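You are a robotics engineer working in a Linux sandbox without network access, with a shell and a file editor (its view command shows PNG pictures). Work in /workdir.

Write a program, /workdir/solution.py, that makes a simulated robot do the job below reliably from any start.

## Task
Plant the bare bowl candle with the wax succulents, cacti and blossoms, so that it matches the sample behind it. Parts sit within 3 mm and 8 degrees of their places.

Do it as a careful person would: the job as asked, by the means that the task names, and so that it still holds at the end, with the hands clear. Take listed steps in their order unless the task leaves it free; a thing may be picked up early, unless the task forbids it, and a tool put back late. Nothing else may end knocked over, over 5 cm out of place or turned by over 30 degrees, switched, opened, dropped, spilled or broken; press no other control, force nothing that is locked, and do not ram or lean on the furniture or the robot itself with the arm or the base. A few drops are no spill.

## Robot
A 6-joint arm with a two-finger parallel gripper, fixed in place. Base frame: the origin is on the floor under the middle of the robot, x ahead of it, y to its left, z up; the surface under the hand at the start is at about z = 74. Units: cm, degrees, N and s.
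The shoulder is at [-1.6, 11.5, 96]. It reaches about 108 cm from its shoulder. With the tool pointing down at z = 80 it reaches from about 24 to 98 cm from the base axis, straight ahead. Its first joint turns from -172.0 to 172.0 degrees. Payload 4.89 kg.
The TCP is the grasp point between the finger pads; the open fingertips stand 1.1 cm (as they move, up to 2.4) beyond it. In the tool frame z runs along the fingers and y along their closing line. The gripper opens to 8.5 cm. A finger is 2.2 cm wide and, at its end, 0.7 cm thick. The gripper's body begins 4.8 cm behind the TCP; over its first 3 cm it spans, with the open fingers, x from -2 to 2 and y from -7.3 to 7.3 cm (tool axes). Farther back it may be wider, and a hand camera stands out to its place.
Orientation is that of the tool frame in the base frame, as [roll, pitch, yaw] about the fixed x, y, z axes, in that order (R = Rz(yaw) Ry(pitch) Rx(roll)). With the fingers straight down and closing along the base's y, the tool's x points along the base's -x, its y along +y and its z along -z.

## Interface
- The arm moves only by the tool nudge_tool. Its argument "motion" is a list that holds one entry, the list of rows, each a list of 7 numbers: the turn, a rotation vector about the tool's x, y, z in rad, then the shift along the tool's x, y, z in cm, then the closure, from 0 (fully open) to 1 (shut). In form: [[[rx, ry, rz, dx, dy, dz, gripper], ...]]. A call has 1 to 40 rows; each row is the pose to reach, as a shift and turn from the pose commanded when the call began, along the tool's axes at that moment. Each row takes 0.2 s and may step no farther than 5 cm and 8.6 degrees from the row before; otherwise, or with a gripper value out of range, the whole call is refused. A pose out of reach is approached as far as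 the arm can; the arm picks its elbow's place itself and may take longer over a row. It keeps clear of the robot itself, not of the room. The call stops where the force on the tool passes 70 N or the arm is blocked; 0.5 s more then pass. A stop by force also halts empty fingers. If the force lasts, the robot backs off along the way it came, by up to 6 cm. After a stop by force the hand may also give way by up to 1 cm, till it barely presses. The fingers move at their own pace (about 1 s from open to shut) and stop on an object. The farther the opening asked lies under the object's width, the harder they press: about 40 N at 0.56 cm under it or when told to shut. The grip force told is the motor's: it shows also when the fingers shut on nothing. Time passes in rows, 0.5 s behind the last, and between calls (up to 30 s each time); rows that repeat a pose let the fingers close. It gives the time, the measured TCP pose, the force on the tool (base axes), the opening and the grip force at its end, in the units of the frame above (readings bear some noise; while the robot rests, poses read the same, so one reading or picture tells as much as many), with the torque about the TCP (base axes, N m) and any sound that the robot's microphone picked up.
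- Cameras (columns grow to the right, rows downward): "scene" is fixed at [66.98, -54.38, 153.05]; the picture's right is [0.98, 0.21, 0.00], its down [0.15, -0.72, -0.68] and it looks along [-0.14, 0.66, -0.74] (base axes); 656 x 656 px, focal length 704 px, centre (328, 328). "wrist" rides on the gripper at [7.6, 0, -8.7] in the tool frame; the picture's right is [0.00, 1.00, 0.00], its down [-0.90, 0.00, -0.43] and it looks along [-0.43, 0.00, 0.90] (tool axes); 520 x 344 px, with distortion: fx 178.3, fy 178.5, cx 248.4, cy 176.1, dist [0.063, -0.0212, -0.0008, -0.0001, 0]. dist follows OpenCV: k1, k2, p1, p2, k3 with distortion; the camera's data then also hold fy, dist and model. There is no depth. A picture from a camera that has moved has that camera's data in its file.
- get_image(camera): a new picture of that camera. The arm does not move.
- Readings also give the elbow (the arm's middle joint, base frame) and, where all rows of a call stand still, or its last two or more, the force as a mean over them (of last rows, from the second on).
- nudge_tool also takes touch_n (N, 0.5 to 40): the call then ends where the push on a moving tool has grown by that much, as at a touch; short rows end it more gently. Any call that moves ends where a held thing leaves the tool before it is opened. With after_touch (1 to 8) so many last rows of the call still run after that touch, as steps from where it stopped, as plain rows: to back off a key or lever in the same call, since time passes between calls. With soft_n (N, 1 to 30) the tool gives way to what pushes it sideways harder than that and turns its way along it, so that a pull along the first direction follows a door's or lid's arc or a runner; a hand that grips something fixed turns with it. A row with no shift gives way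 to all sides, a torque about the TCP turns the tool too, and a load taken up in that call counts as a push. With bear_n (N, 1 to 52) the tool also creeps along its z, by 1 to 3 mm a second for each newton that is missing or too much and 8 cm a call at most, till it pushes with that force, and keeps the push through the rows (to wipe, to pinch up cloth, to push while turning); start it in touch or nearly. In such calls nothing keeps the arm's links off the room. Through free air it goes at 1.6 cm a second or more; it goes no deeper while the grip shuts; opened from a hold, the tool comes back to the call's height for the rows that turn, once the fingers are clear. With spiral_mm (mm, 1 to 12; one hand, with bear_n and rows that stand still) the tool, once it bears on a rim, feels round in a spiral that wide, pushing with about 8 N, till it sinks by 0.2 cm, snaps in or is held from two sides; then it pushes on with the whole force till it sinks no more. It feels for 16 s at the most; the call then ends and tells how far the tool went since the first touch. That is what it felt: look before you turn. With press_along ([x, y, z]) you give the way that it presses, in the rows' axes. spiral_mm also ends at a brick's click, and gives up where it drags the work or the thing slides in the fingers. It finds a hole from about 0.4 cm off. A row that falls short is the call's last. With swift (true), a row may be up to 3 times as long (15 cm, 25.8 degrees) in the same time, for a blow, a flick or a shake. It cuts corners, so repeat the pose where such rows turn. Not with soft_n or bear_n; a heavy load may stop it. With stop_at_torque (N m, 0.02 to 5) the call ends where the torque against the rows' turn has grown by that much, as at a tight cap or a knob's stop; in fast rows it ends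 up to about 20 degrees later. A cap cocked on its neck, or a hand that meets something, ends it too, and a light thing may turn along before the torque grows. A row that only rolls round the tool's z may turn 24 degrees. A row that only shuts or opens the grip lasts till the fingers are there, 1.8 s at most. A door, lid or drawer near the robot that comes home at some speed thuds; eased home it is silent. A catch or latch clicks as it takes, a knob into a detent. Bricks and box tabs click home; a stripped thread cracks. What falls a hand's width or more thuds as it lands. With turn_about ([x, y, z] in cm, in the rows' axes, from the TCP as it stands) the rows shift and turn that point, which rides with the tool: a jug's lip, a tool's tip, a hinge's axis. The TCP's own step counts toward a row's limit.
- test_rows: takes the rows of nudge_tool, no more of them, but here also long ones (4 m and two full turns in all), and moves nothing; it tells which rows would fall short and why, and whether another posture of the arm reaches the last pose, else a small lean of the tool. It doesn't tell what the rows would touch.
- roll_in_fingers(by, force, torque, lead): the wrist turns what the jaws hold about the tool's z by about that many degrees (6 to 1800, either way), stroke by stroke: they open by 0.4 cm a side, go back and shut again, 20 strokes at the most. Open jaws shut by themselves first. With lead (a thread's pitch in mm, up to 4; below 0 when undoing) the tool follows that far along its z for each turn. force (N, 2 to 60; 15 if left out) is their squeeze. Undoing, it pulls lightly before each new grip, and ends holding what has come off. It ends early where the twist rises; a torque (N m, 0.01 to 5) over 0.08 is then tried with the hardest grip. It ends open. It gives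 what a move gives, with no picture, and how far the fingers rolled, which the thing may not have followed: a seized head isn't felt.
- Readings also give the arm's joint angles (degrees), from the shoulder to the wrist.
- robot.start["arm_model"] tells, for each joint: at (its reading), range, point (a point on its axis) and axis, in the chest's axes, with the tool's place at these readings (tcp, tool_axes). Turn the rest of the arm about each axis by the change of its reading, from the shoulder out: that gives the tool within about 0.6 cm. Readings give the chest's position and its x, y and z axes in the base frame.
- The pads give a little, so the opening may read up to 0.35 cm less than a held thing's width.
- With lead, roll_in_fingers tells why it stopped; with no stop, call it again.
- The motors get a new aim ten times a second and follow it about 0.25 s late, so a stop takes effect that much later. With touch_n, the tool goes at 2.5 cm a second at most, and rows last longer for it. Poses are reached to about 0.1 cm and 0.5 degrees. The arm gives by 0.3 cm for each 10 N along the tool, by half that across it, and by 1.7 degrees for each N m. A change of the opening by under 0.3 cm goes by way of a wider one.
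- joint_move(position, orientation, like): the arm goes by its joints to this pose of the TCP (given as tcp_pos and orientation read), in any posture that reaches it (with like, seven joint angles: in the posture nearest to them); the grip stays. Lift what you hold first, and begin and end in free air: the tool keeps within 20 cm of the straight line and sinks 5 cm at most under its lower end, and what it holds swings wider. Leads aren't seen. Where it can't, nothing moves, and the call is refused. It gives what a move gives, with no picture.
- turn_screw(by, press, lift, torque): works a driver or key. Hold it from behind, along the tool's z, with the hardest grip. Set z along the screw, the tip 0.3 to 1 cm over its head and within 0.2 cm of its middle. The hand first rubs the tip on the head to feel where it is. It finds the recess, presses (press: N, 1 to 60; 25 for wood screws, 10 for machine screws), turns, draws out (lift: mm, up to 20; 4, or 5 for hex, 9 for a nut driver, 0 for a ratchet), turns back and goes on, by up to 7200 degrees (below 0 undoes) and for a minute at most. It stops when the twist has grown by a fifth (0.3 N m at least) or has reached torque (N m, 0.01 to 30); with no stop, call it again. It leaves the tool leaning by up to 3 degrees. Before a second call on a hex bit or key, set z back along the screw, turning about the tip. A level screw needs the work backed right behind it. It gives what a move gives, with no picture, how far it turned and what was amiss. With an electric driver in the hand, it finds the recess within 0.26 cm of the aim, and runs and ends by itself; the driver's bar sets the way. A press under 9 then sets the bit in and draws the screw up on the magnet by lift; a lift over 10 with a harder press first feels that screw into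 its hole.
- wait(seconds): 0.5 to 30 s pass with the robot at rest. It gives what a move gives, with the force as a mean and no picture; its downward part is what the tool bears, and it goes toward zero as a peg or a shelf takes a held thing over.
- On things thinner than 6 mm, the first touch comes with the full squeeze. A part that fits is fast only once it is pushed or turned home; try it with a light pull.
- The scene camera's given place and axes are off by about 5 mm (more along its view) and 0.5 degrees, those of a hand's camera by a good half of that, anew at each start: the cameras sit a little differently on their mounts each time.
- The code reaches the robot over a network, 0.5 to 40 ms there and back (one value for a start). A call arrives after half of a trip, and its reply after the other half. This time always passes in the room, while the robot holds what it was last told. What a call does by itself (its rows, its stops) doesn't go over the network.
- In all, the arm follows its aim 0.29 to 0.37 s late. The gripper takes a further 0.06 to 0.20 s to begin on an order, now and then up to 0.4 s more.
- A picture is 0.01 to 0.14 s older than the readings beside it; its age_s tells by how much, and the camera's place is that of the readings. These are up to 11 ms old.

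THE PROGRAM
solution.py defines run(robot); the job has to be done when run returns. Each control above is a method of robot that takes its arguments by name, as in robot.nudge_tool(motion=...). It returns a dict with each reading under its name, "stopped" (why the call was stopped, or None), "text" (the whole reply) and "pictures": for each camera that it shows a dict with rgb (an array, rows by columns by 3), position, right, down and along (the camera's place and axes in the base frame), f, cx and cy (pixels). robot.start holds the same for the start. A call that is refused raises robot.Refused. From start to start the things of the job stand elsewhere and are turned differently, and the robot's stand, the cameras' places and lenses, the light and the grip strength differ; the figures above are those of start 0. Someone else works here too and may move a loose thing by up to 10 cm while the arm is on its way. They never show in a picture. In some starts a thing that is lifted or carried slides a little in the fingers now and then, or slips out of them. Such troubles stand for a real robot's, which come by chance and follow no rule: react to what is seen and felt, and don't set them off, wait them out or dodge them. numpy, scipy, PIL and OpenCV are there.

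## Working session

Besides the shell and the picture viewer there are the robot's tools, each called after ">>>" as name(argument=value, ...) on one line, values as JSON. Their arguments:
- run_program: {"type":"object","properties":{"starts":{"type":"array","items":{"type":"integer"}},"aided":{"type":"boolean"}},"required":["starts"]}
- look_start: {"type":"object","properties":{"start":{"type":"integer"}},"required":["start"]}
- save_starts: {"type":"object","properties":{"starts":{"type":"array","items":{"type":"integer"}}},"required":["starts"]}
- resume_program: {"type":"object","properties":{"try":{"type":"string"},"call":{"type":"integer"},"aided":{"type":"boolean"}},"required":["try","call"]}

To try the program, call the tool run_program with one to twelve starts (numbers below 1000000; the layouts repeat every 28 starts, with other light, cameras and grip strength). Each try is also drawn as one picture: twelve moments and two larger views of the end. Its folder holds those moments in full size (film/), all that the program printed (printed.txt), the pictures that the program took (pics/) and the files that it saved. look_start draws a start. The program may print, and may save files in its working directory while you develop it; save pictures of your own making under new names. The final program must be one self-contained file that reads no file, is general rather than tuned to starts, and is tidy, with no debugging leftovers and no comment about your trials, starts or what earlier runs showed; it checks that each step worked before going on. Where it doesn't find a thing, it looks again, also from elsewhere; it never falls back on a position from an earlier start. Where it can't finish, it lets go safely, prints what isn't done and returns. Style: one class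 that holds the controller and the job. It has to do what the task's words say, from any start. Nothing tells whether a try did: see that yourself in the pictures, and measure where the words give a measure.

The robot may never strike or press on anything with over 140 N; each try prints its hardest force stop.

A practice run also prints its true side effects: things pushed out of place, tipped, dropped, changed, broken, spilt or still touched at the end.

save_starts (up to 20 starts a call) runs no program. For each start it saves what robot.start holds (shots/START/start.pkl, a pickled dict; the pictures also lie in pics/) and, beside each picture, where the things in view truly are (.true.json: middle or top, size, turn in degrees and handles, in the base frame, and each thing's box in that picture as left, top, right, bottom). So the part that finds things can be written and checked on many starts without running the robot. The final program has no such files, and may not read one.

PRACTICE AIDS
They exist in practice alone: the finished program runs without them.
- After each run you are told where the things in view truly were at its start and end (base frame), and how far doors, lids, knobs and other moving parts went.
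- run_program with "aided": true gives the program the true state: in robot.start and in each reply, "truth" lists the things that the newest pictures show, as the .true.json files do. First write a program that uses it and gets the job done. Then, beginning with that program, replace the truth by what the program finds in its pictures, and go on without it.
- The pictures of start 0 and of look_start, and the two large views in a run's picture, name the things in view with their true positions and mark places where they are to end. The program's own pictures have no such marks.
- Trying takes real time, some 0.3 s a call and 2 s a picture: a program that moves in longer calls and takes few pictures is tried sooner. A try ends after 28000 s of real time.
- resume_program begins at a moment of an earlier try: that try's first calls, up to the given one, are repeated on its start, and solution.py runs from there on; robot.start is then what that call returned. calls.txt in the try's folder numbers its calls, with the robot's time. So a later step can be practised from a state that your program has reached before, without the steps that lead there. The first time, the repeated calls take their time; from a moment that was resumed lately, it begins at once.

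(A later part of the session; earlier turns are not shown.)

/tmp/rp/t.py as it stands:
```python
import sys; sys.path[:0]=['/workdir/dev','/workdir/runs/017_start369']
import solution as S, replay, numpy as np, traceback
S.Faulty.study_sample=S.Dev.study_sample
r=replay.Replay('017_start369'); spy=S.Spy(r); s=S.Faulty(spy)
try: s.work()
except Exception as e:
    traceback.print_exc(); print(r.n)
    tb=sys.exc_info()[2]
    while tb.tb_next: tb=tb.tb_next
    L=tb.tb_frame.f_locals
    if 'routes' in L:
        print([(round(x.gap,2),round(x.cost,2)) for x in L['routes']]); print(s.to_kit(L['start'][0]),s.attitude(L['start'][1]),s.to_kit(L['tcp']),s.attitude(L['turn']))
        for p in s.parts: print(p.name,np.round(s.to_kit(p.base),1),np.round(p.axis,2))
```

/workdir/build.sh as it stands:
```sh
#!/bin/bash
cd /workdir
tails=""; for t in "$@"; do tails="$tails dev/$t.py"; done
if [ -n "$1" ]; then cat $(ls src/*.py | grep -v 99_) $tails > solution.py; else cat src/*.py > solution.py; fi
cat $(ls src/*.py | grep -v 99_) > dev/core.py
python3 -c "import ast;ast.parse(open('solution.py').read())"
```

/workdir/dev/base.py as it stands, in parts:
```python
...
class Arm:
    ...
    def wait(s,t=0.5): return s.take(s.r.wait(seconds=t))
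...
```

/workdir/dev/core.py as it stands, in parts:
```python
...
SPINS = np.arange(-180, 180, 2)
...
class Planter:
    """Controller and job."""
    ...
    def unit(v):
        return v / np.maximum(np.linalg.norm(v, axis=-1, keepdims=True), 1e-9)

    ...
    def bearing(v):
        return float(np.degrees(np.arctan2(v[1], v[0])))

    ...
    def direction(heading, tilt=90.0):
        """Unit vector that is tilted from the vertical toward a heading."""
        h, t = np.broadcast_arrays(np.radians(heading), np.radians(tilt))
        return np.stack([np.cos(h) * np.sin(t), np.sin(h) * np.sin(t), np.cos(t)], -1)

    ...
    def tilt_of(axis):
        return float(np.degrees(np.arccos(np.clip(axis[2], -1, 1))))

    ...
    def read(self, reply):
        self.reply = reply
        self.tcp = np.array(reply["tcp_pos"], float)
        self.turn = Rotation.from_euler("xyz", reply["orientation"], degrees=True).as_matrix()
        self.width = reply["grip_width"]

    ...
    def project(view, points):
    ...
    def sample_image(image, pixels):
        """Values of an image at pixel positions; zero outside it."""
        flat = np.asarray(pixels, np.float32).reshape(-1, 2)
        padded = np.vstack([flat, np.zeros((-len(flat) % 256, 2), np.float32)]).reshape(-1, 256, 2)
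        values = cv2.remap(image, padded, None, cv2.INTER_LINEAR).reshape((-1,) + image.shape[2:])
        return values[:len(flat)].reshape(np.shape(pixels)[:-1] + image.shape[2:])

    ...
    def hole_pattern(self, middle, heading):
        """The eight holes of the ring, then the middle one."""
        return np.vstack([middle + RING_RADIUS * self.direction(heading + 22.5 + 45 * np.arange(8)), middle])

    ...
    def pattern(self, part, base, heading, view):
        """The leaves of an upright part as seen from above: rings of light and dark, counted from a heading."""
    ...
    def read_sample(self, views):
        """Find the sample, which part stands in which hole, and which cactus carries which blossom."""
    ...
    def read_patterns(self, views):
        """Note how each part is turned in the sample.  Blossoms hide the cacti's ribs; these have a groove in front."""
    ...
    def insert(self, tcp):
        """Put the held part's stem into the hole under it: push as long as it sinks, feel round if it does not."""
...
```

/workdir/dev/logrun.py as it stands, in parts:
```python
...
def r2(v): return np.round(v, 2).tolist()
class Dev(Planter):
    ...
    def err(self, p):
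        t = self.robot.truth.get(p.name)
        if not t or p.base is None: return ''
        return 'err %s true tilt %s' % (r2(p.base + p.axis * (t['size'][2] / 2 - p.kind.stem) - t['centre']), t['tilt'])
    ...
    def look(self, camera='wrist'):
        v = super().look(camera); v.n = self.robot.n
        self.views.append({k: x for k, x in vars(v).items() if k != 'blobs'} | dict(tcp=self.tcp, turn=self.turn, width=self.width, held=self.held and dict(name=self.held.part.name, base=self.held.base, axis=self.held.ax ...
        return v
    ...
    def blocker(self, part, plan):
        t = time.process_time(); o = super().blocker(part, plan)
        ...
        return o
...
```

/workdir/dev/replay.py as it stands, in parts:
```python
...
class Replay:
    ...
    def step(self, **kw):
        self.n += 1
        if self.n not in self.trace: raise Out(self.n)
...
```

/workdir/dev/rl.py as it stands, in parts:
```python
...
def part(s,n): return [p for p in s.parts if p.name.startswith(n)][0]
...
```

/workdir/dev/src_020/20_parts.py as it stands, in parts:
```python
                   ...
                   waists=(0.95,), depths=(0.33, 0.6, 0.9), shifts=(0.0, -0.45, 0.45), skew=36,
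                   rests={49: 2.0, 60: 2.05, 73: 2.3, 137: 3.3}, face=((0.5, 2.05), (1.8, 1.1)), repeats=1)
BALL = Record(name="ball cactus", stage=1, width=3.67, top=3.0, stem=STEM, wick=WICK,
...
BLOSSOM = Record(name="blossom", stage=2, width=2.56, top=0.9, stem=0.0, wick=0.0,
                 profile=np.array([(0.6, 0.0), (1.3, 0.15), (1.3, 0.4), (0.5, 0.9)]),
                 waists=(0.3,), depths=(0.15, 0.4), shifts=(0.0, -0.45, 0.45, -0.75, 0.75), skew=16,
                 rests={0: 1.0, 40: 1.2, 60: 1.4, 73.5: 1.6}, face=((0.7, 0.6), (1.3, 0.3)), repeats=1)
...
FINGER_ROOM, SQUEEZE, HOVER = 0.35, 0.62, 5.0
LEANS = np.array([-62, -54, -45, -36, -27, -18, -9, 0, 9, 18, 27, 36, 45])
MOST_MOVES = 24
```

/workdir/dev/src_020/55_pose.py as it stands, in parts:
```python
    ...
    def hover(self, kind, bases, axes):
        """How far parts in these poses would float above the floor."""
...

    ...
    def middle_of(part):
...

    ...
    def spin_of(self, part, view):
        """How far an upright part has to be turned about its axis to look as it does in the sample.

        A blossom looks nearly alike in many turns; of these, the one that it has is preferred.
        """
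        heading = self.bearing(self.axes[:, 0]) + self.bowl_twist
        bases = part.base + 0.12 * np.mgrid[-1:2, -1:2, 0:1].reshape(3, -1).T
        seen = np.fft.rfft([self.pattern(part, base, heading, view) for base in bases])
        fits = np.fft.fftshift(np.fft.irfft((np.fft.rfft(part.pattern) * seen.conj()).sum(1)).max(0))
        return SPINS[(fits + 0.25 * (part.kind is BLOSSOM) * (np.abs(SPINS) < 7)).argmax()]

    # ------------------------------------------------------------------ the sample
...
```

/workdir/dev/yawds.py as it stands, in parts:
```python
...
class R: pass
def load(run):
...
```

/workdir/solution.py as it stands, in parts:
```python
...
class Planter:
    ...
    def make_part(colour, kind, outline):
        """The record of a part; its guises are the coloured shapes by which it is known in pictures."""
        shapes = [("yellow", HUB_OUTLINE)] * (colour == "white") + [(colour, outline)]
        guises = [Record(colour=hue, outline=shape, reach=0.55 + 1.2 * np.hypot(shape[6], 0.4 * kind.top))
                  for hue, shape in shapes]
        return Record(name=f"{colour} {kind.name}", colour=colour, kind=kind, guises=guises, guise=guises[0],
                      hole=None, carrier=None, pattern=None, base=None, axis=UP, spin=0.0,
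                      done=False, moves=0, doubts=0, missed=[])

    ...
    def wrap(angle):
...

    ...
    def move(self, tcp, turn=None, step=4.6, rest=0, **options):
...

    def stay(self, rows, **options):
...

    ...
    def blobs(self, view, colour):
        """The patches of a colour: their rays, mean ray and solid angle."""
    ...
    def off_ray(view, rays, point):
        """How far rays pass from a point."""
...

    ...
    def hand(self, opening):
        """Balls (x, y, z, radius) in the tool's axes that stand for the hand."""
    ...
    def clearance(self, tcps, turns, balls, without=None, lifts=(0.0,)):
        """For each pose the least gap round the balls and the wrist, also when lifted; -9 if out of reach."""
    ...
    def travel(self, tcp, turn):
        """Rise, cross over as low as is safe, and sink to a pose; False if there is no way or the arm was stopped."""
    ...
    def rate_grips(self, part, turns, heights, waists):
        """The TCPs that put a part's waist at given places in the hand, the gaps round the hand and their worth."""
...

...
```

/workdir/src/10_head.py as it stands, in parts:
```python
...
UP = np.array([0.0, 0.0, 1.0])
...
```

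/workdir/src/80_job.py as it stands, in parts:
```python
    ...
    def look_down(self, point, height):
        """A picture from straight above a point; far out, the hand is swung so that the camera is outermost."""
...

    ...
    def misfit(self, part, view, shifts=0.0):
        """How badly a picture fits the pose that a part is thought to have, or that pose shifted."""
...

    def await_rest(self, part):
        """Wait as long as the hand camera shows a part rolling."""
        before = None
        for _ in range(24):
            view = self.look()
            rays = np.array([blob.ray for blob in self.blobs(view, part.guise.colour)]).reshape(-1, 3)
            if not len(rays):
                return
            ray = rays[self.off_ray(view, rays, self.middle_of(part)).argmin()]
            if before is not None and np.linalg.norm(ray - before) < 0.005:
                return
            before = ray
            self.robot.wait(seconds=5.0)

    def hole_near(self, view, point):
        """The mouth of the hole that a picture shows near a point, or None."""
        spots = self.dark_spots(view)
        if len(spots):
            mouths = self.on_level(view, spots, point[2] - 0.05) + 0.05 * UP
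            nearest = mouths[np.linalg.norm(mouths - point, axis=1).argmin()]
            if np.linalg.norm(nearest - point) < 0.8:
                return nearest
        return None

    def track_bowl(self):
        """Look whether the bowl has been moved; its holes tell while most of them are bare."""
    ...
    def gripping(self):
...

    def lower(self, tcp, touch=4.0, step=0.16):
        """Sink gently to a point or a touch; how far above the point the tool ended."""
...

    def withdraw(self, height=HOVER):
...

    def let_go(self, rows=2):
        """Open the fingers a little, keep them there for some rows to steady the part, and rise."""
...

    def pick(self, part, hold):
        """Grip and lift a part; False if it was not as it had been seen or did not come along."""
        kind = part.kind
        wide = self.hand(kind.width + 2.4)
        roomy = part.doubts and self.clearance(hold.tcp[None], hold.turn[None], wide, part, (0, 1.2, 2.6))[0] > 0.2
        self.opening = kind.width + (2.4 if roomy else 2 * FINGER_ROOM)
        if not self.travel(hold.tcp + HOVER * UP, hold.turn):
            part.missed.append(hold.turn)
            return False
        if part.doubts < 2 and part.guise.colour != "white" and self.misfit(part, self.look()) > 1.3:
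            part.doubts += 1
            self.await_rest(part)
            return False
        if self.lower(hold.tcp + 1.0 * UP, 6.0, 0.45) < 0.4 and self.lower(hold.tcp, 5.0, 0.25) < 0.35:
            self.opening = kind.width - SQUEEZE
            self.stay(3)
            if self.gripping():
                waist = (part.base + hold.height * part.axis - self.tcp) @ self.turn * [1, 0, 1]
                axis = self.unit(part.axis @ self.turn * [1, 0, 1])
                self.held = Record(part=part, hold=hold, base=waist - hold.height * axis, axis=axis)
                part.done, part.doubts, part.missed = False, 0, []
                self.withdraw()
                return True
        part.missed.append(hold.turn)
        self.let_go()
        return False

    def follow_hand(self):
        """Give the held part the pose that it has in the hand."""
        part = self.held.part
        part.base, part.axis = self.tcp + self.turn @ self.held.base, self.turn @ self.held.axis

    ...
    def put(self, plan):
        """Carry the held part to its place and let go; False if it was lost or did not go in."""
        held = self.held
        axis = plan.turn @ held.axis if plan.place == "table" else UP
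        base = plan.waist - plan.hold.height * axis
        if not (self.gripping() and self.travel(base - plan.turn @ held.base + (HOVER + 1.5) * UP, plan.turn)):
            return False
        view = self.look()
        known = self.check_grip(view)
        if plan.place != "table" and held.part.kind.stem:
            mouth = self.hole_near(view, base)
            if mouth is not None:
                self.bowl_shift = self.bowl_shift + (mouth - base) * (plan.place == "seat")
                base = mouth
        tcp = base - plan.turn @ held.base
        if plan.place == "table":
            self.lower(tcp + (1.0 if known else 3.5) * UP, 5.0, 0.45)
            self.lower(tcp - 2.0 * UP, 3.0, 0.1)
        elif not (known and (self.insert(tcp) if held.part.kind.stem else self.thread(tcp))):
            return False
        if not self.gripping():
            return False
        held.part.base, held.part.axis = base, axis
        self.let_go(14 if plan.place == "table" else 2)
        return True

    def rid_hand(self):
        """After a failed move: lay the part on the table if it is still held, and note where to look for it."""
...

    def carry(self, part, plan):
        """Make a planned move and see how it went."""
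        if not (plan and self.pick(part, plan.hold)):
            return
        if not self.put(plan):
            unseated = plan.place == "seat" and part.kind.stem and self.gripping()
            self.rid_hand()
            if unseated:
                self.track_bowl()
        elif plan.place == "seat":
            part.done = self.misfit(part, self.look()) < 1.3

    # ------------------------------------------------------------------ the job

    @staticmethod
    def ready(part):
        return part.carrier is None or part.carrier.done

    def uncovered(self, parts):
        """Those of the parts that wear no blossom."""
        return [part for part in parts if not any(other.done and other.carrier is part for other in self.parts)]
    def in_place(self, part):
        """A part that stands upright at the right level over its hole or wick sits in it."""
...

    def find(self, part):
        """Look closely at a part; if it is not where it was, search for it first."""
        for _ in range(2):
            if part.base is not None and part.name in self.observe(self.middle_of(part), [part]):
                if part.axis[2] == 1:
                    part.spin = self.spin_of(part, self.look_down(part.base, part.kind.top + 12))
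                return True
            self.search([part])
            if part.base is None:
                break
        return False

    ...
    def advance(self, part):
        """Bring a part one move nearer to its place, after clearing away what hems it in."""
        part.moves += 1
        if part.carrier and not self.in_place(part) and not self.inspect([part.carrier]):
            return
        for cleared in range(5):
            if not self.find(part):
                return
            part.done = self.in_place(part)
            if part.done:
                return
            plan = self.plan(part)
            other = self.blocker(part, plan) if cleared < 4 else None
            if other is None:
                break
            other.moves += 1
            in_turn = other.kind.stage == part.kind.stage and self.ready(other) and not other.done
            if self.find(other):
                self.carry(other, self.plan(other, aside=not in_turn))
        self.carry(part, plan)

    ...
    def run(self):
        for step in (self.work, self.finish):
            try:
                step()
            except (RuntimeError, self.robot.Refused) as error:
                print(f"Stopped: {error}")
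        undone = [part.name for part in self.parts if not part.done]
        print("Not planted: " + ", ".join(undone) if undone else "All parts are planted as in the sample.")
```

```bash
cd /workdir
cat dev/yawds.py dev/t_spin.py dev/top_views.py; grep -h "SPIN" runs/020*/log.txt | awk '{n=$4" "$5; for(i=1;i<=NF;i++) if($i=="err") e=$(i+1); s[n]=s[n]" "e} END{for(n in s) print n":"s[n]}'; grep -h YAWS runs/020*/log.txt | cut -c12-70
```

```text
"""dataset for the turn of parts about their own axes"""
import sys,pickle,json,glob; sys.path.insert(0,'/workdir/dev')
from core import *
from PIL import Image
class R: pass
def load(run):
    L=pickle.load(open(f'/workdir/runs/{run}/log.pkl','rb'))
    r=R(); r.start=pickle.load(open('/workdir/shots/0/start.pkl','rb')); s=Planter(r)
    s.origin,s.axes,s.camera_fix,s.gains=L['origin'],L['axes'],L['fix'],L['gains']
    pics=[p for p in sorted(glob.glob(f'/workdir/runs/{run}/pics/*.png')) if '/000_' not in p]
    assert len(pics)==len(L['views']),(len(pics),len(L['views']))
    byn={v['n']:p for v,p in zip(L['views'],pics)}
    V=[]
    for v in L['views']:
        v=Record(**v); v.maps=None; v.blobs={}
        v.rgb=np.array(Image.open(byn[v.n]).convert('RGB')) if v.n in byn else (cv2.imdecode(v.rgb,1) if v.rgb.ndim<3 else v.rgb)
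        if v.on_hand: s.fix_view(v,s.camera_fix); V.append(v)
    return s,V,L
"""plans with and without the turn matched, in the states of logged tries"""
import sys,time; sys.path.insert(0,'/workdir/dev')
from yawds import *
from multiprocessing import Pool
def one(run):
    s,V,L=load(run); out=[]; rng=np.random.default_rng(1)
    lines=open(f'/workdir/runs/{run}/log.txt').read().split('\n'); byn={v.n:v for v in V}
    tops=[byn[int(l.split()[0])] for l in lines if 'TOP sample' in l]; s.read_sample([v for v in V if v.n<tops[0].n][-2:]); s.read_patterns(tops)
    vs=[v for v in V if v.n<tops[-1].n+18]
    for p in sorted(s.parts,key=lambda p:-p.kind.top): s.locate(p,vs)
    for l in lines:
        for p in s.parts:
            if 'TOP '+p.name in l:
                v=byn[int(l.split()[0])]
                for q in s.parts:
                    t=v.truth.get(q.name)
                    if t and t['tilt']<4: q.axis=UP; q.base=np.array(t['centre'])-UP*(t['size'][2]/2-q.kind.stem); q.done=np.hypot(*s.to_kit(q.base)[:2])<8
                p.base=s.to_world(json.loads(l[l.index('['):l.index(']')+1])); p.axis=UP
                spin=s.spin_of(p,v); n=p.kind.repeats; e=s.wrap((v.truth[p.name]['yaw']+90+spin-s.bearing(s.axes[:,0]))*n)/n
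                p.spin=None; a=s.plan(p); r=[]
                for p.spin in [spin]+([rng.uniform(-180,180) for _ in range(3)] if abs(spin)>7 else []):
                    t0=time.time(); b=s.plan(p); r.append('%s %.2f l%d %.1f'%(b.place,b.gap,b.hold.lean,b.score-a.score) if b else 'NONE'); bad=not b or b.gap<min(a.gap,.15)-.01 or b.place!='seat' or b.score<a.score-1.5
                    if bad: r[-1]='**'+r[-1]
                out.append((e,'%s %-12s spin %4d err %3.0f free %.2f l%d | %s  t%.1f'%(run[-3:],p.name[:12],spin,e,a.gap,a.hold.lean,' | '.join(r),time.time()-t0)))
    return out
if __name__=='__main__':
    R_=sum(Pool(6).map(one,[r.split('/')[-1] for r in sorted(glob.glob('/workdir/runs/019_*'))]),[])
    print(len(R_),'errors',np.round(np.percentile([abs(e) for e,_ in R_],[50,90,100]),1))
    for e,l in R_:
        if '**' in l or abs(e)>4: print(l)

class Faulty(Dev):
    """Takes extra pictures from straight above the sample and the upright parts."""
    def study_sample(self):
        views = super().study_sample(); m = self.sample.middle
        for a in (45, 135, 225, 315):
            at = m + 5 * self.direction(self.sample.heading + a) + 16 * UP
            v = self.look_from(at, self.homeward(m) + 140, -10); self.L('TOP sample', r2(self.to_kit(v.place) - self.to_kit(m)), self.reply['joint angles'])
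        return views
    def find(self, part):
        ok = super().find(part)
        if ok and part.axis[2] == 1 and not self.in_place(part):
            at = part.base + (part.kind.top + 12) * UP
            v = self.look_from(at, self.homeward(at)); self.L('TOP', part.name, r2(self.to_kit(part.base)), r2(v.place - part.base))
        return ok
orange ball: 1 -1 0 0 -1 0 0 0 0 0 0 -1
teal succulent: 0 -1 1 0 0 0 0 0 0 0 0 0
blue succulent: 1 0 0 0 0 0 0 2 -2 0 -1 2
white blossom: 0 0 0 0 0 0 0 0 0 0 0 0
pink ball: 0 -1 1 0 -1 0 1 0 0 -1 0 -1
yellow succulent: 0 0 1 0 0 0 0 0 -1 0 0 0
purple succulent: 0 0 0 0 0 0 0 0 0 -1 0 0
red succulent: -1 1 0 0 -1 0 0 0 0 0 1 0
green column: 1 0 12 0 0 0 0 0 0 0 0 0 0
green succulent: 2 0 0 0 0 0 -1 -1 0 0 0 2
pink blossom: 0 2 0 2 0 26 0 1 0 0 0 0 0
YAWS [-1, 2, 3, 1, 0, 0, 1, 0, 2, 0, 0] TILTS [0, 0, 0, 0, 
YAWS [-2, -3, 0, 0, 0, 0, -1, -1, 1, 0, 1] TILTS [0, 0, 0, 
YAWS [-1, 0, 0, 1, 0, 0, 0, 0, 1, -1, 0] TILTS [0, 0, 0, 0,
YAWS [1, 0, 0, 0, 0, 0, -1, 0, -2, -31, -1] TILTS [0, 0, 0,
YAWS [-1, 0, 0, 0, 0, 0, -1, -1, 0, 27, 0] TILTS [0, 0, 0, 
YAWS [0, 0, 0, 0, 0, 1, -1, 0, 1, 0, 0] TILTS [0, 0, 0, 0, 
YAWS [0, 0, 0, -1, 0, 1, 1, 0, 0, 0, 0] TILTS [0, 0, 0, 0, 
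YAWS [0, 0, -1, -1, 2, 0, 0, 2, 0, 0, 0] TILTS [0, 0, 0, 0,
YAWS [0, 0, 1, 0, -2, -1, 1, 0, 0, 2, 1] TILTS [0, 0, 0, 0,
YAWS [0, 0, 0, 0, -1, -1, 0, 0, -1, -1, 1] TILTS [0, 0, 0, 
YAWS [1, 0, 0, 0, -1, 0, 1, -4, -1, 1, 1] TILTS [0, 0, 0, 0
YAWS [1, 1, 1, 0, 2, 1, 0, 0, 0, 1, 2] TILTS [0, 0, 0, 0, 0
```

```bash
cd /workdir; cat > dev/t_blossom.py <<'E'
import sys; sys.path.insert(0,'/workdir/dev')
from yawds import *
rows=[]; data=[]
for run in [r.split('/')[-1] for r in sorted(glob.glob('/workdir/runs/019_*'))]+['020_start424','020_start426']:
    s,V,L=load(run); lines=open(f'/workdir/runs/{run}/log.txt').read().split('\n'); byn={v.n:v for v in V}
    if '019' in run: tops=[byn[int(l.split()[0])] for l in lines if 'TOP sample' in l]
    else:
        n0=int([l for l in lines if 'SEARCH' in l][0].split()[0]); tops=[v for v in V if v.n<=n0][-4:]
    s.read_sample([v for v in V if v.n<tops[0].n][-2:])
    holes=s.hole_pattern(s.sample.middle,s.sample.heading)
    for p in s.parts[-2:]:
        base=holes[p.carrier.hole]+p.carrier.kind.top*UP
        for l in lines:
            if ('TOP '+p.name in l) or ('SPIN '+p.name in l):
                v=byn[int(l.split()[0])]; t=v.truth[p.name]; b=np.array(t['centre'])-UP*t['size'][2]/2
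                data.append(dict(run=run,name=p.name,tops=[vars(x)|dict(maps=None,blobs={}) for x in tops],sbase=base,sh=s.sample.heading,view=vars(v)|dict(maps=None,blobs={}),base=b,h=t['yaw']+90,gains=s.gains)); break
pickle.dump(data,open('/tmp/bl.pkl','wb'))
def crop(v,base,h):
    g=np.mgrid[-1.6:1.6:160j,-1.6:1.6:160j]; pts=base+g[0][...,None]*s.direction(h)+g[1][...,None]*s.direction(h+90)+0.4*UP
    return s.sample_image(v.rgb,s.project(v,pts))
ims=[]
for name in ('pink blossom','white blossom'):
    D=[d for d in data if d['name']==name][:9]
    ims.append(np.hstack([crop(max([Record(**x) for x in d['tops']],key=lambda v:s.unit(v.place-d['sbase'])[2]),d['sbase'],d['sh']) for d in D]))
    ims.append(np.hstack([crop(Record(**d['view']),d['base'],d['h']) for d in D]))
Image.fromarray(np.vstack(ims)).save('/tmp/m.png')
print([ (np.round(np.linalg.norm(d['view']['place']-d['base']),1), np.round(min(np.linalg.norm(x['place']-d['sbase']) for x in d['tops']),1)) for d in data[:6]])
E
python3 dev/t_blossom.py
```

```text
[(np.float64(18.3), np.float64(11.4)), (np.float64(12.6), np.float64(17.7)), (np.float64(13.2), np.float64(12.3)), (np.float64(13.6), np.float64(18.3)), (np.float64(12.8), np.float64(11.7)), (np.float64(12.7), np.float64(17.9))]
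```

View /tmp/m.png

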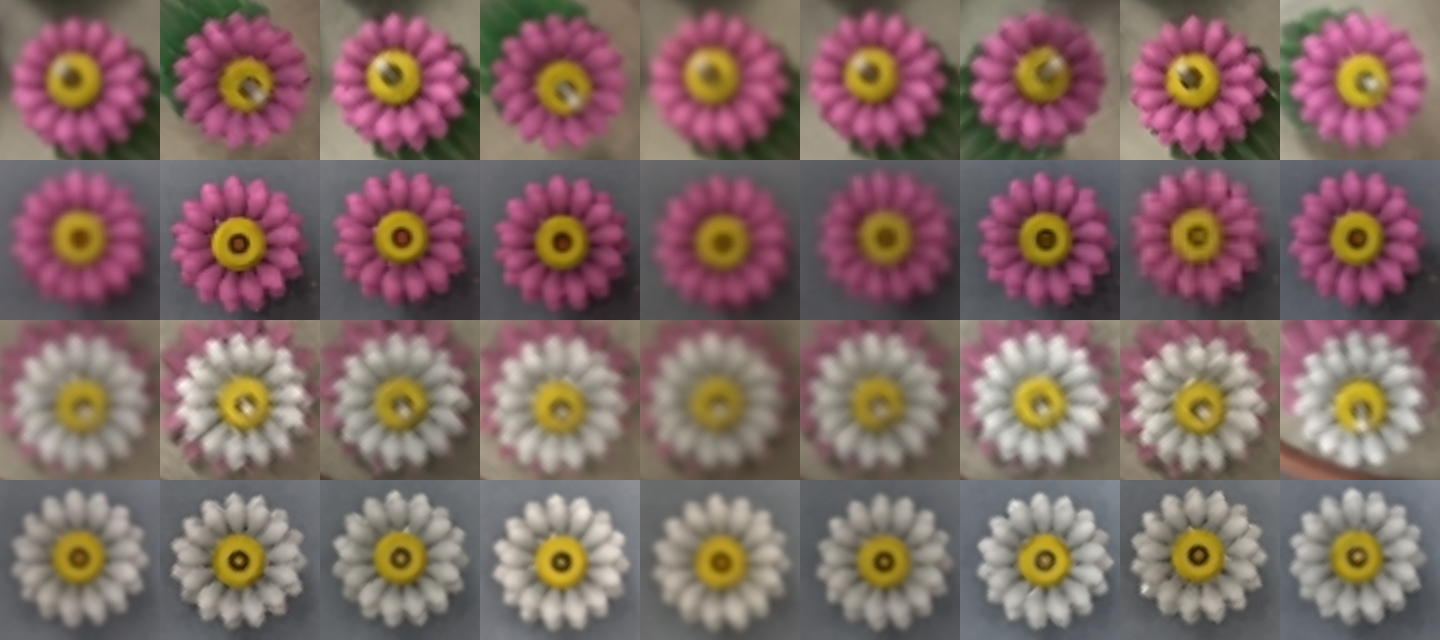

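```bash
cd /workdir; cat > /tmp/bl2.py <<'E'
import sys; sys.path.insert(0,'/workdir/dev')
from yawds import *
data=pickle.load(open('/tmp/bl.pkl','rb'))
r=R(); r.start=pickle.load(open('/workdir/shots/0/start.pkl','rb')); s=Planter(r)
for multi in (0,1):
  for name in ('pink blossom','white blossom'):
    p=[q for q in s.parts if q.name==name][0]; out=[]
    for d in data:
        if d['name']!=name: continue
        tops=sorted([Record(**x) for x in d['tops']],key=lambda v:-s.unit(v.place-d['sbase'])[2])
        pat=s.pattern(p,d['sbase'],d['sh'],tops[0]) if not multi else np.mean([s.pattern(p,d['sbase'],d['sh'],t) for t in tops],0)
        pat/=np.linalg.norm(pat)
        v=Record(**d['view']); bases=d['base']+0.12*np.mgrid[-1:2,-1:2,0:1].reshape(3,-1).T
        seen=np.fft.rfft([s.pattern(p,b,d['h'],v) for b in bases])
        fits=np.fft.fftshift(np.fft.irfft((np.fft.rfft(pat)*seen.conj()).sum(1)).max(0))
        a=np.abs(SPINS); t=fits[a<7].max()
        out.append('%.2f/%+.2f/%+.2f'%(t,fits[(a>15)&(a<40)].max()-t,fits[a>40].max()-t))
    print(multi,name,' '.join(out))
E
python3 /tmp/bl2.py
```

```text
0 pink blossom 0.73/-0.02/-0.05 0.68/-0.03/-0.06 0.66/-0.04/-0.05 0.63/+0.03/+0.00 0.65/+0.04/+0.01 0.31/+0.18/+0.35 0.65/+0.05/-0.08 0.69/-0.08/-0.10 0.66/-0.03/-0.10 0.44/+0.01/+0.01 0.61/-0.11/-0.15 0.63/+0.04/-0.10 0.49/-0.11/+0.00 0.61/+0.02/+0.06
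0 white blossom 0.77/-0.02/-0.06 0.82/-0.14/-0.11 0.73/-0.08/-0.00 0.60/+0.03/+0.07 0.75/-0.10/-0.02 0.72/-0.02/+0.04 0.86/-0.14/-0.29 0.72/-0.01/-0.05 0.57/+0.01/+0.12 0.75/-0.07/-0.11 0.63/+0.01/+0.01 0.61/-0.02/+0.10 0.68/-0.02/+0.01 0.84/-0.05/-0.12
1 pink blossom 0.72/-0.03/-0.09 0.62/-0.01/+0.03 0.65/-0.03/+0.00 0.71/-0.07/-0.03 0.74/-0.06/-0.12 0.59/+0.07/+0.11 0.76/-0.00/-0.09 0.63/+0.03/+0.03 0.65/-0.03/-0.05 0.50/+0.04/+0.07 0.70/-0.06/+0.03 0.60/+0.02/+0.13 0.47/-0.04/+0.09 0.69/-0.02/-0.10
1 white blossom 0.71/-0.06/-0.04 0.64/-0.03/+0.11 0.78/-0.06/-0.08 0.62/+0.05/+0.06 0.82/-0.08/-0.04 0.63/+0.00/+0.10 0.82/-0.08/-0.11 0.70/-0.04/-0.04 0.56/-0.02/+0.07 0.65/+0.04/+0.12 0.62/+0.01/+0.08 0.68/-0.03/-0.03 0.69/-0.06/+0.08 0.81/-0.08/-0.19
```

```bash
cd /workdir; sed -i 's/^for multi in (0,1):/for multi in (0,):/; s/0.12\*np.mgrid\[-1:2,-1:2,0:1\]/0.06*np.mgrid[-5:6,-5:6,0:1]/' /tmp/bl2.py; sed -i "s|out.append(.*|out.append('%.2f@%d/%+.2f/%+.2f/h%+.2f'%(t,SPINS[a<7][fits[a<7].argmax()],fits[(a>20)\&(a<40)].max()-t,fits[a>40].max()-t,fits[(a>9)\&(a<17)].max()-t))|" /tmp/bl2.py; python3 /tmp/bl2.py
```

```text
0 pink blossom 0.75@0/-0.03/-0.05/h-0.28 0.72@0/-0.01/-0.02/h-0.26 0.76@0/-0.06/-0.14/h-0.36 0.67@0/+0.00/+0.06/h-0.25 0.68@0/+0.01/+0.01/h-0.29 0.67@0/+0.08/+0.01/h-0.30 0.66@0/+0.03/-0.07/h-0.20 0.79@0/-0.07/-0.16/h-0.35 0.80@0/-0.13/-0.11/h-0.28 0.44@0/+0.05/+0.04/h-0.16 0.63@0/-0.11/-0.13/h-0.23 0.67@0/+0.00/-0.03/h-0.24 0.54@0/-0.13/-0.04/h-0.25 0.73@0/-0.02/-0.00/h-0.22
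0 white blossom 0.80@0/-0.05/-0.04/h-0.23 0.82@0/-0.14/-0.10/h-0.34 0.86@0/-0.10/-0.09/h-0.37 0.82@0/-0.09/-0.05/h-0.30 0.75@0/-0.02/+0.01/h-0.20 0.77@0/-0.05/+0.00/h-0.22 0.86@0/-0.14/-0.10/h-0.32 0.85@0/-0.10/-0.10/h-0.33 0.73@0/-0.06/-0.04/h-0.22 0.84@0/-0.05/-0.09/h-0.25 0.79@0/-0.05/-0.06/h-0.25 0.85@0/-0.08/-0.07/h-0.28 0.77@0/-0.08/-0.02/h-0.26 0.84@0/-0.05/-0.06/h-0.34
```

```bash
cd /workdir; cat > dev/sub.py <<'E'
def sub(f,a,b):
    p='/workdir/'+f; s=open(p).read(); assert s.count(a)==1,(f,a[:50],s.count(a)); open(p,'w').write(s.replace(a,b))
E
python3 - <<'E'
import sys; sys.path.insert(0,'dev')
from sub import sub
sub('src/20_parts.py','rests={49: 2.0, 60: 2.05, 73: 2.3, 137: 3.3}, face=((0.5, 2.05), (1.8, 1.1)), repeats=1)',
 'rests={49: 2.0, 60: 2.05, 68.5: 2.2, 73: 2.7, 137: 3.3}, face=((0.5, 2.05), (1.8, 1.1)), repeats=1)')
sub('src/20_parts.py','27, 36, 45])\nMOST_MOVES = 24\n','''27, 36, 45, 50])

# The seconds from the last look at a part till the fingers shut, and how often a part is moved at the most.
GRIP_DELAY, MOST_MOVES = 6.0, 24
''')
sub('src/20_parts.py','done=False, moves=0, doubts=0, missed=[])','done=False, moves=0, doubts=0, twists=0, missed=[])')
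sub('src/55_pose.py','of these, the one that it has is preferred.','of these, the nearest is preferred.')
sub('src/55_pose.py','0.12 * np.mgrid[-1:2, -1:2, 0:1]','0.06 * np.mgrid[-5:6, -5:6, 0:1]')
sub('src/55_pose.py','''        return SPINS[(fits + 0.25 * (part.kind is BLOSSOM) * (np.abs(SPINS) < 7)).argmax()]
''','''        spin = SPINS[(fits - 0.004 * (part.kind is BLOSSOM) * np.minimum(np.abs(SPINS), 40)).argmax()]
        return self.wrap(spin * part.kind.repeats) / part.kind.repeats
''')
s=open('src/80_job.py').read()
a=s[s.index('    def await_rest'):s.index('    def hole_near')]
sub('src/80_job.py',a,'''    def watch(self, part):
        """Follow a part with the hand camera till it rests.  If it creeps on steadily instead, its velocity."""
        level = -self.hover(part.kind, part.base[None], part.axis[None])[0] * UP
        middle = place = self.middle_of(part) + level
        track = []
        for _ in range(40):
            now = self.robot.wait(seconds=2.0)["time"]
            view = self.look()
            rays = np.array([blob.ray for blob in self.blobs(view, part.guise.colour)]).reshape(-1, 3)
            misses = self.off_ray(view, rays, place)
            if not (misses < 6).any():
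                break
            ray = rays[misses.argmin()]
            place = view.place + ray * (middle[2] - view.place[2]) / min(ray[2], -0.1)
            track.append([*place, now])
            velocities = [step[:3] / step[3] for step in np.diff(track[-3:], axis=0)]
            if velocities and np.linalg.norm(velocities[-1]) < 0.03:
                break
            if len(velocities) == 2 and np.linalg.norm(np.subtract(*velocities)) < 0.3 * np.linalg.norm(velocities[1]):
                part.base = part.base + level + place - middle
                shifts = 0.06 * np.mgrid[-12:13, -12:13, 0:1].reshape(3, -1).T
                part.base = part.base + shifts[self.misfit(part, view, shifts).argmin()]
                return np.mean(velocities, axis=0)
        return None

    def measure_spin(self, part):
        part.spin = self.spin_of(part, self.look_down(part.base, part.kind.top + 12))

''')
s=open('src/80_job.py').read()
a=s[s.index('    def pick(self'):s.index('    def follow_hand')]
sub('src/80_job.py',a,'''    def approach(self, part, hold):
        """Bring the open fingers over a part, or ahead of it if it creeps.

        Returns the TCP for the grip; None if there is no way or the part has to be looked at anew.
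        """
        wide = self.hand(part.kind.width + 2.4)
        roomy = part.doubts and self.clearance(hold.tcp[None], hold.turn[None], wide, part, (0, 1.2, 2.6))[0] > 0.2
        self.opening = part.kind.width + (2.4 if roomy else 2 * FINGER_ROOM)
        if not self.travel(hold.tcp + HOVER * UP, hold.turn):
            part.missed.append(hold.turn)
            return None
        if part.guise.colour == "white" or self.misfit(part, self.look()) < 1.3:
            return hold.tcp
        velocity = self.watch(part)
        if velocity is None:
            part.doubts += 1
            return hold.tcp if part.doubts > 2 else None
        part.base = part.base + GRIP_DELAY * velocity
        tcps, gaps, _ = self.rate_grips(part, hold.turn[None], hold.height, hold.waist)
        if self.clearance(tcps, hold.turn[None], wide, part, (0, 1.2, 2.6))[0] > 0.2:
            self.opening = part.kind.width + 2.4
        return tcps[0] if gaps[0] > 0 and self.move(tcps[0] + HOVER * UP) else None

    def grip(self, part, hold):
        """Take hold of a part; False if it was not as it had been seen."""
        tcp = self.approach(part, hold)
        if tcp is None:
            return False
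        if self.lower(tcp + 1.0 * UP, 6.0, 0.45) < 0.4 and self.lower(tcp, 5.0, 0.25) < 0.35:
            self.opening = part.kind.width - SQUEEZE
            self.stay(3)
            if self.gripping():
                waist = (part.base + hold.height * part.axis - self.tcp) @ self.turn * [1, 0, 1]
                axis = self.unit(part.axis @ self.turn * [1, 0, 1])
                self.held = Record(part=part, hold=hold, base=waist - hold.height * axis, axis=axis)
                part.done, part.doubts, part.missed = False, 0, []
                return True
        part.missed.append(hold.turn)
        self.let_go()
        return False

''')
sub('src/80_job.py','''        held = self.held
        axis = plan''','''        held = self.held
        self.withdraw()
        axis = plan''')
sub('src/80_job.py','''        """Carry the held part to its place and let go;''','''        """Lift the held part, carry it to its place and let go;''')
sub('src/80_job.py','''        if self.gripping():
            self.withdraw(3.0)
            plan = self.plan(part)
            if plan and self.put(plan):
                return
''','''        plan = self.gripping() and self.plan(part)
        if plan and self.put(plan):
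            return
''')
s=open('src/80_job.py').read()
a=s[s.index('    def carry(self'):s.index('    # ------------------------------------------------------------------ the job')]
sub('src/80_job.py',a,'''    def carry(self, part, plan):
        """Make a planned move and see how it went.  A planted part that needs a slight turn gets it where it is."""
        if not (plan and self.grip(part, plan.hold)):
            return
        if plan.place == "seat" and self.in_place(part) and abs(part.spin) < 15:
            self.move(part.base + plan.turn @ self.turn.T @ (self.tcp - part.base), plan.turn, rest=1)
            self.let_go()
        elif not self.put(plan):
            unseated = plan.place == "seat" and part.kind.stem and self.gripping()
            self.rid_hand()
            if unseated:
                self.track_bowl()
            return
        if plan.place == "seat" and self.misfit(part, self.look()) < 1.3:
            self.measure_spin(part)
            part.done = self.turned_right(part)

''')
sub('src/80_job.py','''    def find(self, part):''','''    @staticmethod
    def turned_right(part):
        """Whether a planted part is turned as in the sample; after two corrections it is left as it is."""
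        return abs(part.spin) < 5 or part.twists >= 2

    def find(self, part):''')
sub('src/80_job.py','''                    part.spin = self.spin_of(part, self.look_down(part.base, part.kind.top + 12))
                return True''','''                    self.measure_spin(part)
                return True''')
sub('src/80_job.py','''            part.done = self.in_place(part)
            if part.done:
                return
            plan = self.plan(part)
            other = self.blocker(part, plan) if cleared < 4 else None
''','''            planted = self.in_place(part)
            part.done = planted and self.turned_right(part)
            if part.done:
                return
            part.twists += planted
            plan = self.plan(part)
            other = self.blocker(part, plan) if cleared < 4 and not planted else None
''')
sub('src/80_job.py','''        undone = [part.name for part in self.parts if not part.done]
        print("Not planted: "''','''        undone = [part.name for part in self.parts if not part.done or abs(part.spin) > 8]
        print("Not planted as in the sample: "''')
# harness
sub('dev/logrun.py','''    def pick(self, part, hold):
        ok = super().pick(part, hold)''','''    def grip(self, part, hold):
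        ok = super().grip(part, hold)''')
sub('dev/logrun.py','''    def await_rest(self, part):
        t = self.robot.t; super().await_rest(part); self.L('  AWAITED %.0f' % (self.robot.t - t))''','''    def watch(self, part):
        t = self.robot.t; v = super().watch(part); self.L('  WATCHED %.0f' % (self.robot.t - t), v is not None and r2(v), self.err(part)); return v''')
E
./build.sh; awk 'length>120{print FILENAME": "FNR}' solution.py; cat dev/fault_part.py dev/flip_part.py | head -70
```

```text
class Faulty(Dev):
    """Drops parts and misjudges their place in the hand now and then, to practise the recovery."""
    DROP, SLIDE = 0.2, 0.3
    fault = None; drops = 0
    def arm_fault(self, part, plan):
        if not hasattr(self, 'rng'): self.rng = np.random.default_rng(int(self.robot.start['pictures']['wrist']['rgb'].sum()))
        r = self.rng.random()
        if r < self.DROP * (2 if part.kind is BLOSSOM else 1) and self.drops < 4: self.fault = self.rng.uniform(0.1, 1.25); self.drops += 1
        elif r > 1 - self.SLIDE:
            a = self.rng.uniform(0, 6.28); d = self.rng.uniform(0.3, 0.7) * np.array([np.cos(a), 0, np.sin(a)])
            self.held.base = self.held.base + d; self.L('  FAULT slide', r2(-d))
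    def follow(self, poses, **options):
        if self.fault is None or not self.held: return super().follow(poses, **options)
        k = max(1, int(min(self.fault, 1) * len(poses))); self.fault = None
        super().follow(poses[:k]); o = self.opening
        self.L('  FAULT drop', self.held.part.name, r2(self.to_kit(self.tcp)))
        self.opening = self.width + 0.35; self.stay(2); self.opening = o; self.stay(2)
        return False

class Faulty(Dev):
    """Lets each blossom fall once, mostly face down."""
    dropped = ()
    def holds(self, part):
        hs = super().holds(part)
        if part.kind is BLOSSOM and part.name not in self.dropped:
            hs = [h for h in hs if h.lean == 27 and h.gap > 0.1] or hs
        return hs
    def put(self, plan):
        part = self.held.part
        if part.kind is not BLOSSOM or part.name in self.dropped: return super().put(plan)
        self.dropped += (part.name,)
        rng = np.random.default_rng(int(self.robot.start['pictures']['wrist']['rgb'].sum()) + len(self.dropped))
        spot = [[rng.uniform(-11, 5), rng.choice([-1, 1]) * rng.uniform(13, 30), 2.5], [rng.uniform(-25, -15), rng.uniform(-25, 25), 1.5], [rng.uniform(-5, 5), rng.uniform(-5, 5), 13]][rng.choice(3, p=[.55, .2, .25])]
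        at = self.to_world(spot); hs = self.bearing(self.axes[:, 0]) + np.arange(0, 360, 15.); turns = self.frame(hs, -80)
        g = self.clearance(np.tile(at + 2 * UP, (len(hs), 1)), turns, self.hand(3.3), part, (0, 5)); i = g.argmax()
        turn = turns[i] if g[i] > 0.3 else self.frame(self.homeward(at), 0)
        self.travel(at + 2 * UP, turn)
        o = self.opening; self.opening = self.width + 0.5; self.stay(3); self.opening = o; self.stay(4)
        self.L('  FAULT drop', part.name, r2(spot), 'gap %.1f' % g[i])
        return False
    def study_sample(self):
        views = super().study_sample()
        if self.robot.start['pictures']['wrist']['rgb'].sum() % 2:
            at = self.to_world([0.8, -1.3, 21.6])
            self.move(at, self.frame(self.homeward(at), 0)); self.move(at, self.frame(-45 + self.bearing(self.axes[:, 0]), 0)); self.move(at, self.frame(-45 + self.bearing(self.axes[:, 0]), -80))
            ok = self.move(at, self.frame(-90 + self.bearing(self.axes[:, 0]), -75)); self.L('JAM', ok, self.reply['joint angles'])
        return views
    def unfold(self):
        self.L('UNFOLD', self.reply['joint angles']); super().unfold(); self.L('   ->', self.reply['joint angles'], r2(self.to_kit(self.tcp)))Traceback (most recent call last):
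  File "<stdin>", line 10, in <module>
  File "/workdir/dev/sub.py", line 2, in sub
    p='/workdir/'+f; s=open(p).read(); assert s.count(a)==1,(f,a[:50],s.count(a)); open(p,'w').write(s.replace(a,b))
                                              ^^^^^^^^^^^^^
AssertionError: ('src/20_parts.py', 'done=False, moves=0, doubts=0, missed=[])', 0)
```

```bash
cd /workdir; grep -l "doubts=0, missed" src/*; ls -t /tmp/bash_jobs.$UID | head -3; d=/tmp/bash_jobs.$UID/$(ls -t /tmp/bash_jobs.$UID | sed -n 2p); ls $d; grep -rl "def approach" /tmp/bash_jobs.$UID 2>/dev/null | head
```

```text
src/30_arm.py
8b4227451afc
8b4227451afc
```

```bash
cd /workdir; cat > /tmp/e1.py <<'E'
import sys; sys.path.insert(0,'dev')
from sub import sub
sub('src/30_arm.py','done=False, moves=0, doubts=0, missed=[])','done=False, moves=0, doubts=0, twists=0, missed=[])')
sub('src/55_pose.py','of these, the one that it has is preferred.','of these, the nearest is preferred.')
sub('src/55_pose.py','0.12 * np.mgrid[-1:2, -1:2, 0:1]','0.06 * np.mgrid[-5:6, -5:6, 0:1]')
sub('src/55_pose.py','''        return SPINS[(fits + 0.25 * (part.kind is BLOSSOM) * (np.abs(SPINS) < 7)).argmax()]
''','''        spin = SPINS[(fits - 0.004 * (part.kind is BLOSSOM) * np.minimum(np.abs(SPINS), 40)).argmax()]
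        return self.wrap(spin * part.kind.repeats) / part.kind.repeats
''')
s=open('src/80_job.py').read()
a=s[s.index('    def await_rest'):s.index('    def hole_near')]
sub('src/80_job.py',a,'''    def watch(self, part):
        """Follow a part with the hand camera till it rests.  If it creeps on steadily instead, its velocity."""
        level = -self.hover(part.kind, part.base[None], part.axis[None])[0] * UP
        middle = place = self.middle_of(part) + level
        track = []
        for _ in range(40):
            now = self.robot.wait(seconds=2.0)["time"]
            view = self.look()
            rays = np.array([blob.ray for blob in self.blobs(view, part.guise.colour)]).reshape(-1, 3)
            misses = self.off_ray(view, rays, place)
            if not (misses < 6).any():
                break
            ray = rays[misses.argmin()]
            place = view.place + ray * (middle[2] - view.place[2]) / min(ray[2], -0.1)
            track.append([*place, now])
            velocities = [step[:3] / step[3] for step in np.diff(track[-3:], axis=0)]
            if velocities and np.linalg.norm(velocities[-1]) < 0.03:
                break
            if len(velocities) == 2 and np.linalg.norm(np.subtract(*velocities)) < 0.3 * np.linalg.norm(velocities[1]):
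                part.base = part.base + level + place - middle
                shifts = 0.06 * np.mgrid[-12:13, -12:13, 0:1].reshape(3, -1).T
                part.base = part.base + shifts[self.misfit(part, view, shifts).argmin()]
                return np.mean(velocities, axis=0)
        return None

    def measure_spin(self, part):
        part.spin = self.spin_of(part, self.look_down(part.base, part.kind.top + 12))

''')
s=open('src/80_job.py').read()
a=s[s.index('    def pick(self'):s.index('    def follow_hand')]
sub('src/80_job.py',a,'''    def approach(self, part, hold):
        """Bring the open fingers over a part, or ahead of it if it creeps.

        Returns the TCP for the grip; None if there is no way or the part has to be looked at anew.
        """
        wide = self.hand(part.kind.width + 2.4)
        roomy = part.doubts and self.clearance(hold.tcp[None], hold.turn[None], wide, part, (0, 1.2, 2.6))[0] > 0.2
        self.opening = part.kind.width + (2.4 if roomy else 2 * FINGER_ROOM)
        if not self.travel(hold.tcp + HOVER * UP, hold.turn):
            part.missed.append(hold.turn)
            return None
        if part.guise.colour == "white" or self.misfit(part, self.look()) < 1.3:
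            return hold.tcp
        velocity = self.watch(part)
        if velocity is None:
            part.doubts += 1
            return hold.tcp if part.doubts > 2 else None
        part.base = part.base + GRIP_DELAY * velocity
        tcps, gaps, _ = self.rate_grips(part, hold.turn[None], hold.height, hold.waist)
        if self.clearance(tcps, hold.turn[None], wide, part, (0, 1.2, 2.6))[0] > 0.2:
            self.opening = part.kind.width + 2.4
        return tcps[0] if gaps[0] > 0 and self.move(tcps[0] + HOVER * UP) else None

    def grip(self, part, hold):
        """Take hold of a part; False if it was not as it had been seen."""
        tcp = self.approach(part, hold)
        if tcp is None:
            return False
        if self.lower(tcp + 1.0 * UP, 6.0, 0.45) < 0.4 and self.lower(tcp, 5.0, 0.25) < 0.35:
            self.opening = part.kind.width - SQUEEZE
            self.stay(3)
            if self.gripping():
                waist = (part.base + hold.height * part.axis - self.tcp) @ self.turn * [1, 0, 1]
                axis = self.unit(part.axis @ self.turn * [1, 0, 1])
                self.held = Record(part=part, hold=hold, base=waist - hold.height * axis, axis=axis)
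                part.done, part.doubts, part.missed = False, 0, []
                return True
        part.missed.append(hold.turn)
        self.let_go()
        return False

''')
sub('src/80_job.py','''        held = self.held
        axis = plan''','''        held = self.held
        self.withdraw()
        axis = plan''')
sub('src/80_job.py','''        """Carry the held part to its place and let go;''','''        """Lift the held part, carry it to its place and let go;''')
sub('src/80_job.py','''        if self.gripping():
            self.withdraw(3.0)
            plan = self.plan(part)
            if plan and self.put(plan):
                return
''','''        plan = self.gripping() and self.plan(part)
        if plan and self.put(plan):
            return
''')
s=open('src/80_job.py').read()
a=s[s.index('    def carry(self'):s.index('    # ------------------------------------------------------------------ the job')]
sub('src/80_job.py',a,'''    def carry(self, part, plan):
        """Make a planned move and see how it went.  A planted part that needs a slight turn gets it where it is."""
        if not (plan and self.grip(part, plan.hold)):
            return
        if plan.place == "seat" and self.in_place(part) and abs(part.spin) < 15:
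            self.move(part.base + plan.turn @ self.turn.T @ (self.tcp - part.base), plan.turn, rest=1)
            self.let_go()
        elif not self.put(plan):
            unseated = plan.place == "seat" and part.kind.stem and self.gripping()
            self.rid_hand()
            if unseated:
                self.track_bowl()
            return
        if plan.place == "seat" and self.misfit(part, self.look()) < 1.3:
            self.measure_spin(part)
            part.done = self.turned_right(part)

''')
sub('src/80_job.py','''    def find(self, part):''','''    @staticmethod
    def turned_right(part):
        """Whether a planted part is turned as in the sample; after two corrections it is left as it is."""
        return abs(part.spin) < 5 or part.twists >= 2

    def find(self, part):''')
sub('src/80_job.py','''                    part.spin = self.spin_of(part, self.look_down(part.base, part.kind.top + 12))
                return True''','''                    self.measure_spin(part)
                return True''')
sub('src/80_job.py','''            part.done = self.in_place(part)
            if part.done:
                return
            plan = self.plan(part)
            other = self.blocker(part, plan) if cleared < 4 else None
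''','''            planted = self.in_place(part)
            part.done = planted and self.turned_right(part)
            if part.done:
                return
            part.twists += planted
            plan = self.plan(part)
            other = self.blocker(part, plan) if cleared < 4 and not planted else None
''')
sub('src/80_job.py','''        undone = [part.name for part in self.parts if not part.done]
        print("Not planted: " + ", ".join(undone) if undone else "All parts are planted as in the sample.")''','''        undone = [part.name for part in self.parts if not part.done or abs(part.spin) > 8]
        print("Not as in the sample: " + ", ".join(undone) if undone else "All parts are planted as in the sample.")''')
sub('dev/logrun.py','''    def pick(self, part, hold):
        ok = super().pick(part, hold)''','''    def grip(self, part, hold):
        ok = super().grip(part, hold)''')
sub('dev/logrun.py','''    def await_rest(self, part):
        t = self.robot.t; super().await_rest(part); self.L('  AWAITED %.0f' % (self.robot.t - t))''','''    def watch(self, part):
        t = self.robot.t; v = super().watch(part); self.L('  WATCHED %.0f' % (self.robot.t - t), v is not None and r2(v), self.err(part)); return v''')
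E
python3 /tmp/e1.py; ./build.sh; awk 'length>120{print FILENAME": "FNR}' solution.py; grep -n "pick(\|await_rest" solution.py; sed -n '/^SUCCULENT/,/^BALL/p;/^LEANS/,/^class/p' solution.py
```

```text
SUCCULENT = Record(name="succulent", stage=0, width=3.56, top=2.3, stem=STEM, wick=0.0,
                   profile=np.array([(1.1, 0.0), (1.8, 0.58), (1.8, 1.33), (0.76, 2.3)]),
                   waists=(0.95,), depths=(0.33, 0.6, 0.9), shifts=(0.0, -0.45, 0.45), skew=36,
                   rests={49: 2.0, 60: 2.05, 68.5: 2.2, 73: 2.7, 137: 3.3}, face=((0.5, 2.05), (1.8, 1.1)), repeats=1)
BALL = Record(name="ball cactus", stage=1, width=3.67, top=3.0, stem=STEM, wick=WICK,
LEANS = np.array([-62, -54, -45, -36, -27, -18, -9, 0, 9, 18, 27, 36, 45, 50])

# The seconds from the last look at a part till the fingers shut, and how often a part is moved at the most.
GRIP_DELAY, MOST_MOVES = 6.0, 24


class Planter:
```

```bash
cd /workdir; cat > dev/creep_part.py <<'E'

class Faulty(Dev):
    """Lays the red succulent stem up three times, and plants some parts with a wrong turn."""
    creeps = 0
    def goals(self, part, hold):
        if part.colour == 'red' and self.creeps < 3:
            return [('table', s * (100 if self.tilt_of(part.axis) < 70 else 137), 1) for s in (1, -1)]
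        return super().goals(part, hold)
    def put(self, plan):
        self.creeps += self.held.part.colour == 'red'
        return super().put(plan)
    def measure_spin(self, part):
        super().measure_spin(part)
        if not hasattr(self, 'rng'): self.rng = np.random.default_rng(int(self.robot.start['pictures']['wrist']['rgb'].sum()))
        if not self.in_place(part) and not part.twists and self.rng.random() < (0.8 if part.kind is BLOSSOM else 0.4):
            d = self.rng.choice([-1, 1]) * (self.rng.uniform(7, 12) if self.rng.random() < .75 else self.rng.uniform(20, 60)); part.spin += d; self.L('  FAULT spin %.0f' % d)
E
./build.sh logrun creep_part; cp -r src dev/src_022; cat > /tmp/ts.py <<'E'
import sys,time; sys.path.insert(0,'/workdir/dev')
from yawds import *
errs={}
for run in [r.split('/')[-1] for r in sorted(glob.glob('/workdir/runs/020_*'))]:
    s,V,L=load(run); lines=open(f'/workdir/runs/{run}/log.txt').read().split('\n'); byn={v.n:v for v in V}
    n0=int([l for l in lines if 'SEARCH' in l][0].split()[0]); tops=[v for v in V if v.n<=n0][-4:]
    s.read_sample([v for v in V if v.n<tops[0].n][-2:]); s.read_patterns(tops)
    for l in lines:
        for p in s.parts:
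            if 'SPIN '+p.name in l:
                v=byn[int(l.split()[0])]; p.base=v.place-json.loads(l[l.index('['):l.index(']')+1]); n=p.kind.repeats
                t=time.time(); spin=s.spin_of(p,v); t=time.time()-t
                errs.setdefault(p.name,[]).append(round(s.wrap((v.truth[p.name]['yaw']+90+spin-s.bearing(s.axes[:,0]))*n)/n))
for k,v in errs.items(): print(k,*v)
print(t)
E
python3 /tmp/ts.py
```

```text
red succulent -1 1 0 0 1 0 0 0 0 0 -1 0
yellow succulent 0 0 1 0 0 0 0 0 -1 0 0 0
green succulent 0 0 0 0 0 0 1 1 0 0 0 0
teal succulent 0 -1 -1 0 0 0 0 0 0 0 0 0
blue succulent -1 0 0 0 0 0 0 0 -2 0 -1 0
purple succulent 0 0 0 0 0 0 0 0 0 -1 0 0
orange ball cactus 1 -1 0 0 -1 0 0 0 0 0 0 -1
pink ball cactus 0 -1 1 0 -1 0 1 0 0 -1 0 -1
green column cactus 1 0 -2 0 -1 0 0 0 0 0 0 0 0
pink blossom 0 0 0 0 0 26 0 1 0 0 0 0 0
white blossom 0 0 0 0 0 0 0 0 0 0 0 0
0.05068016052246094
```

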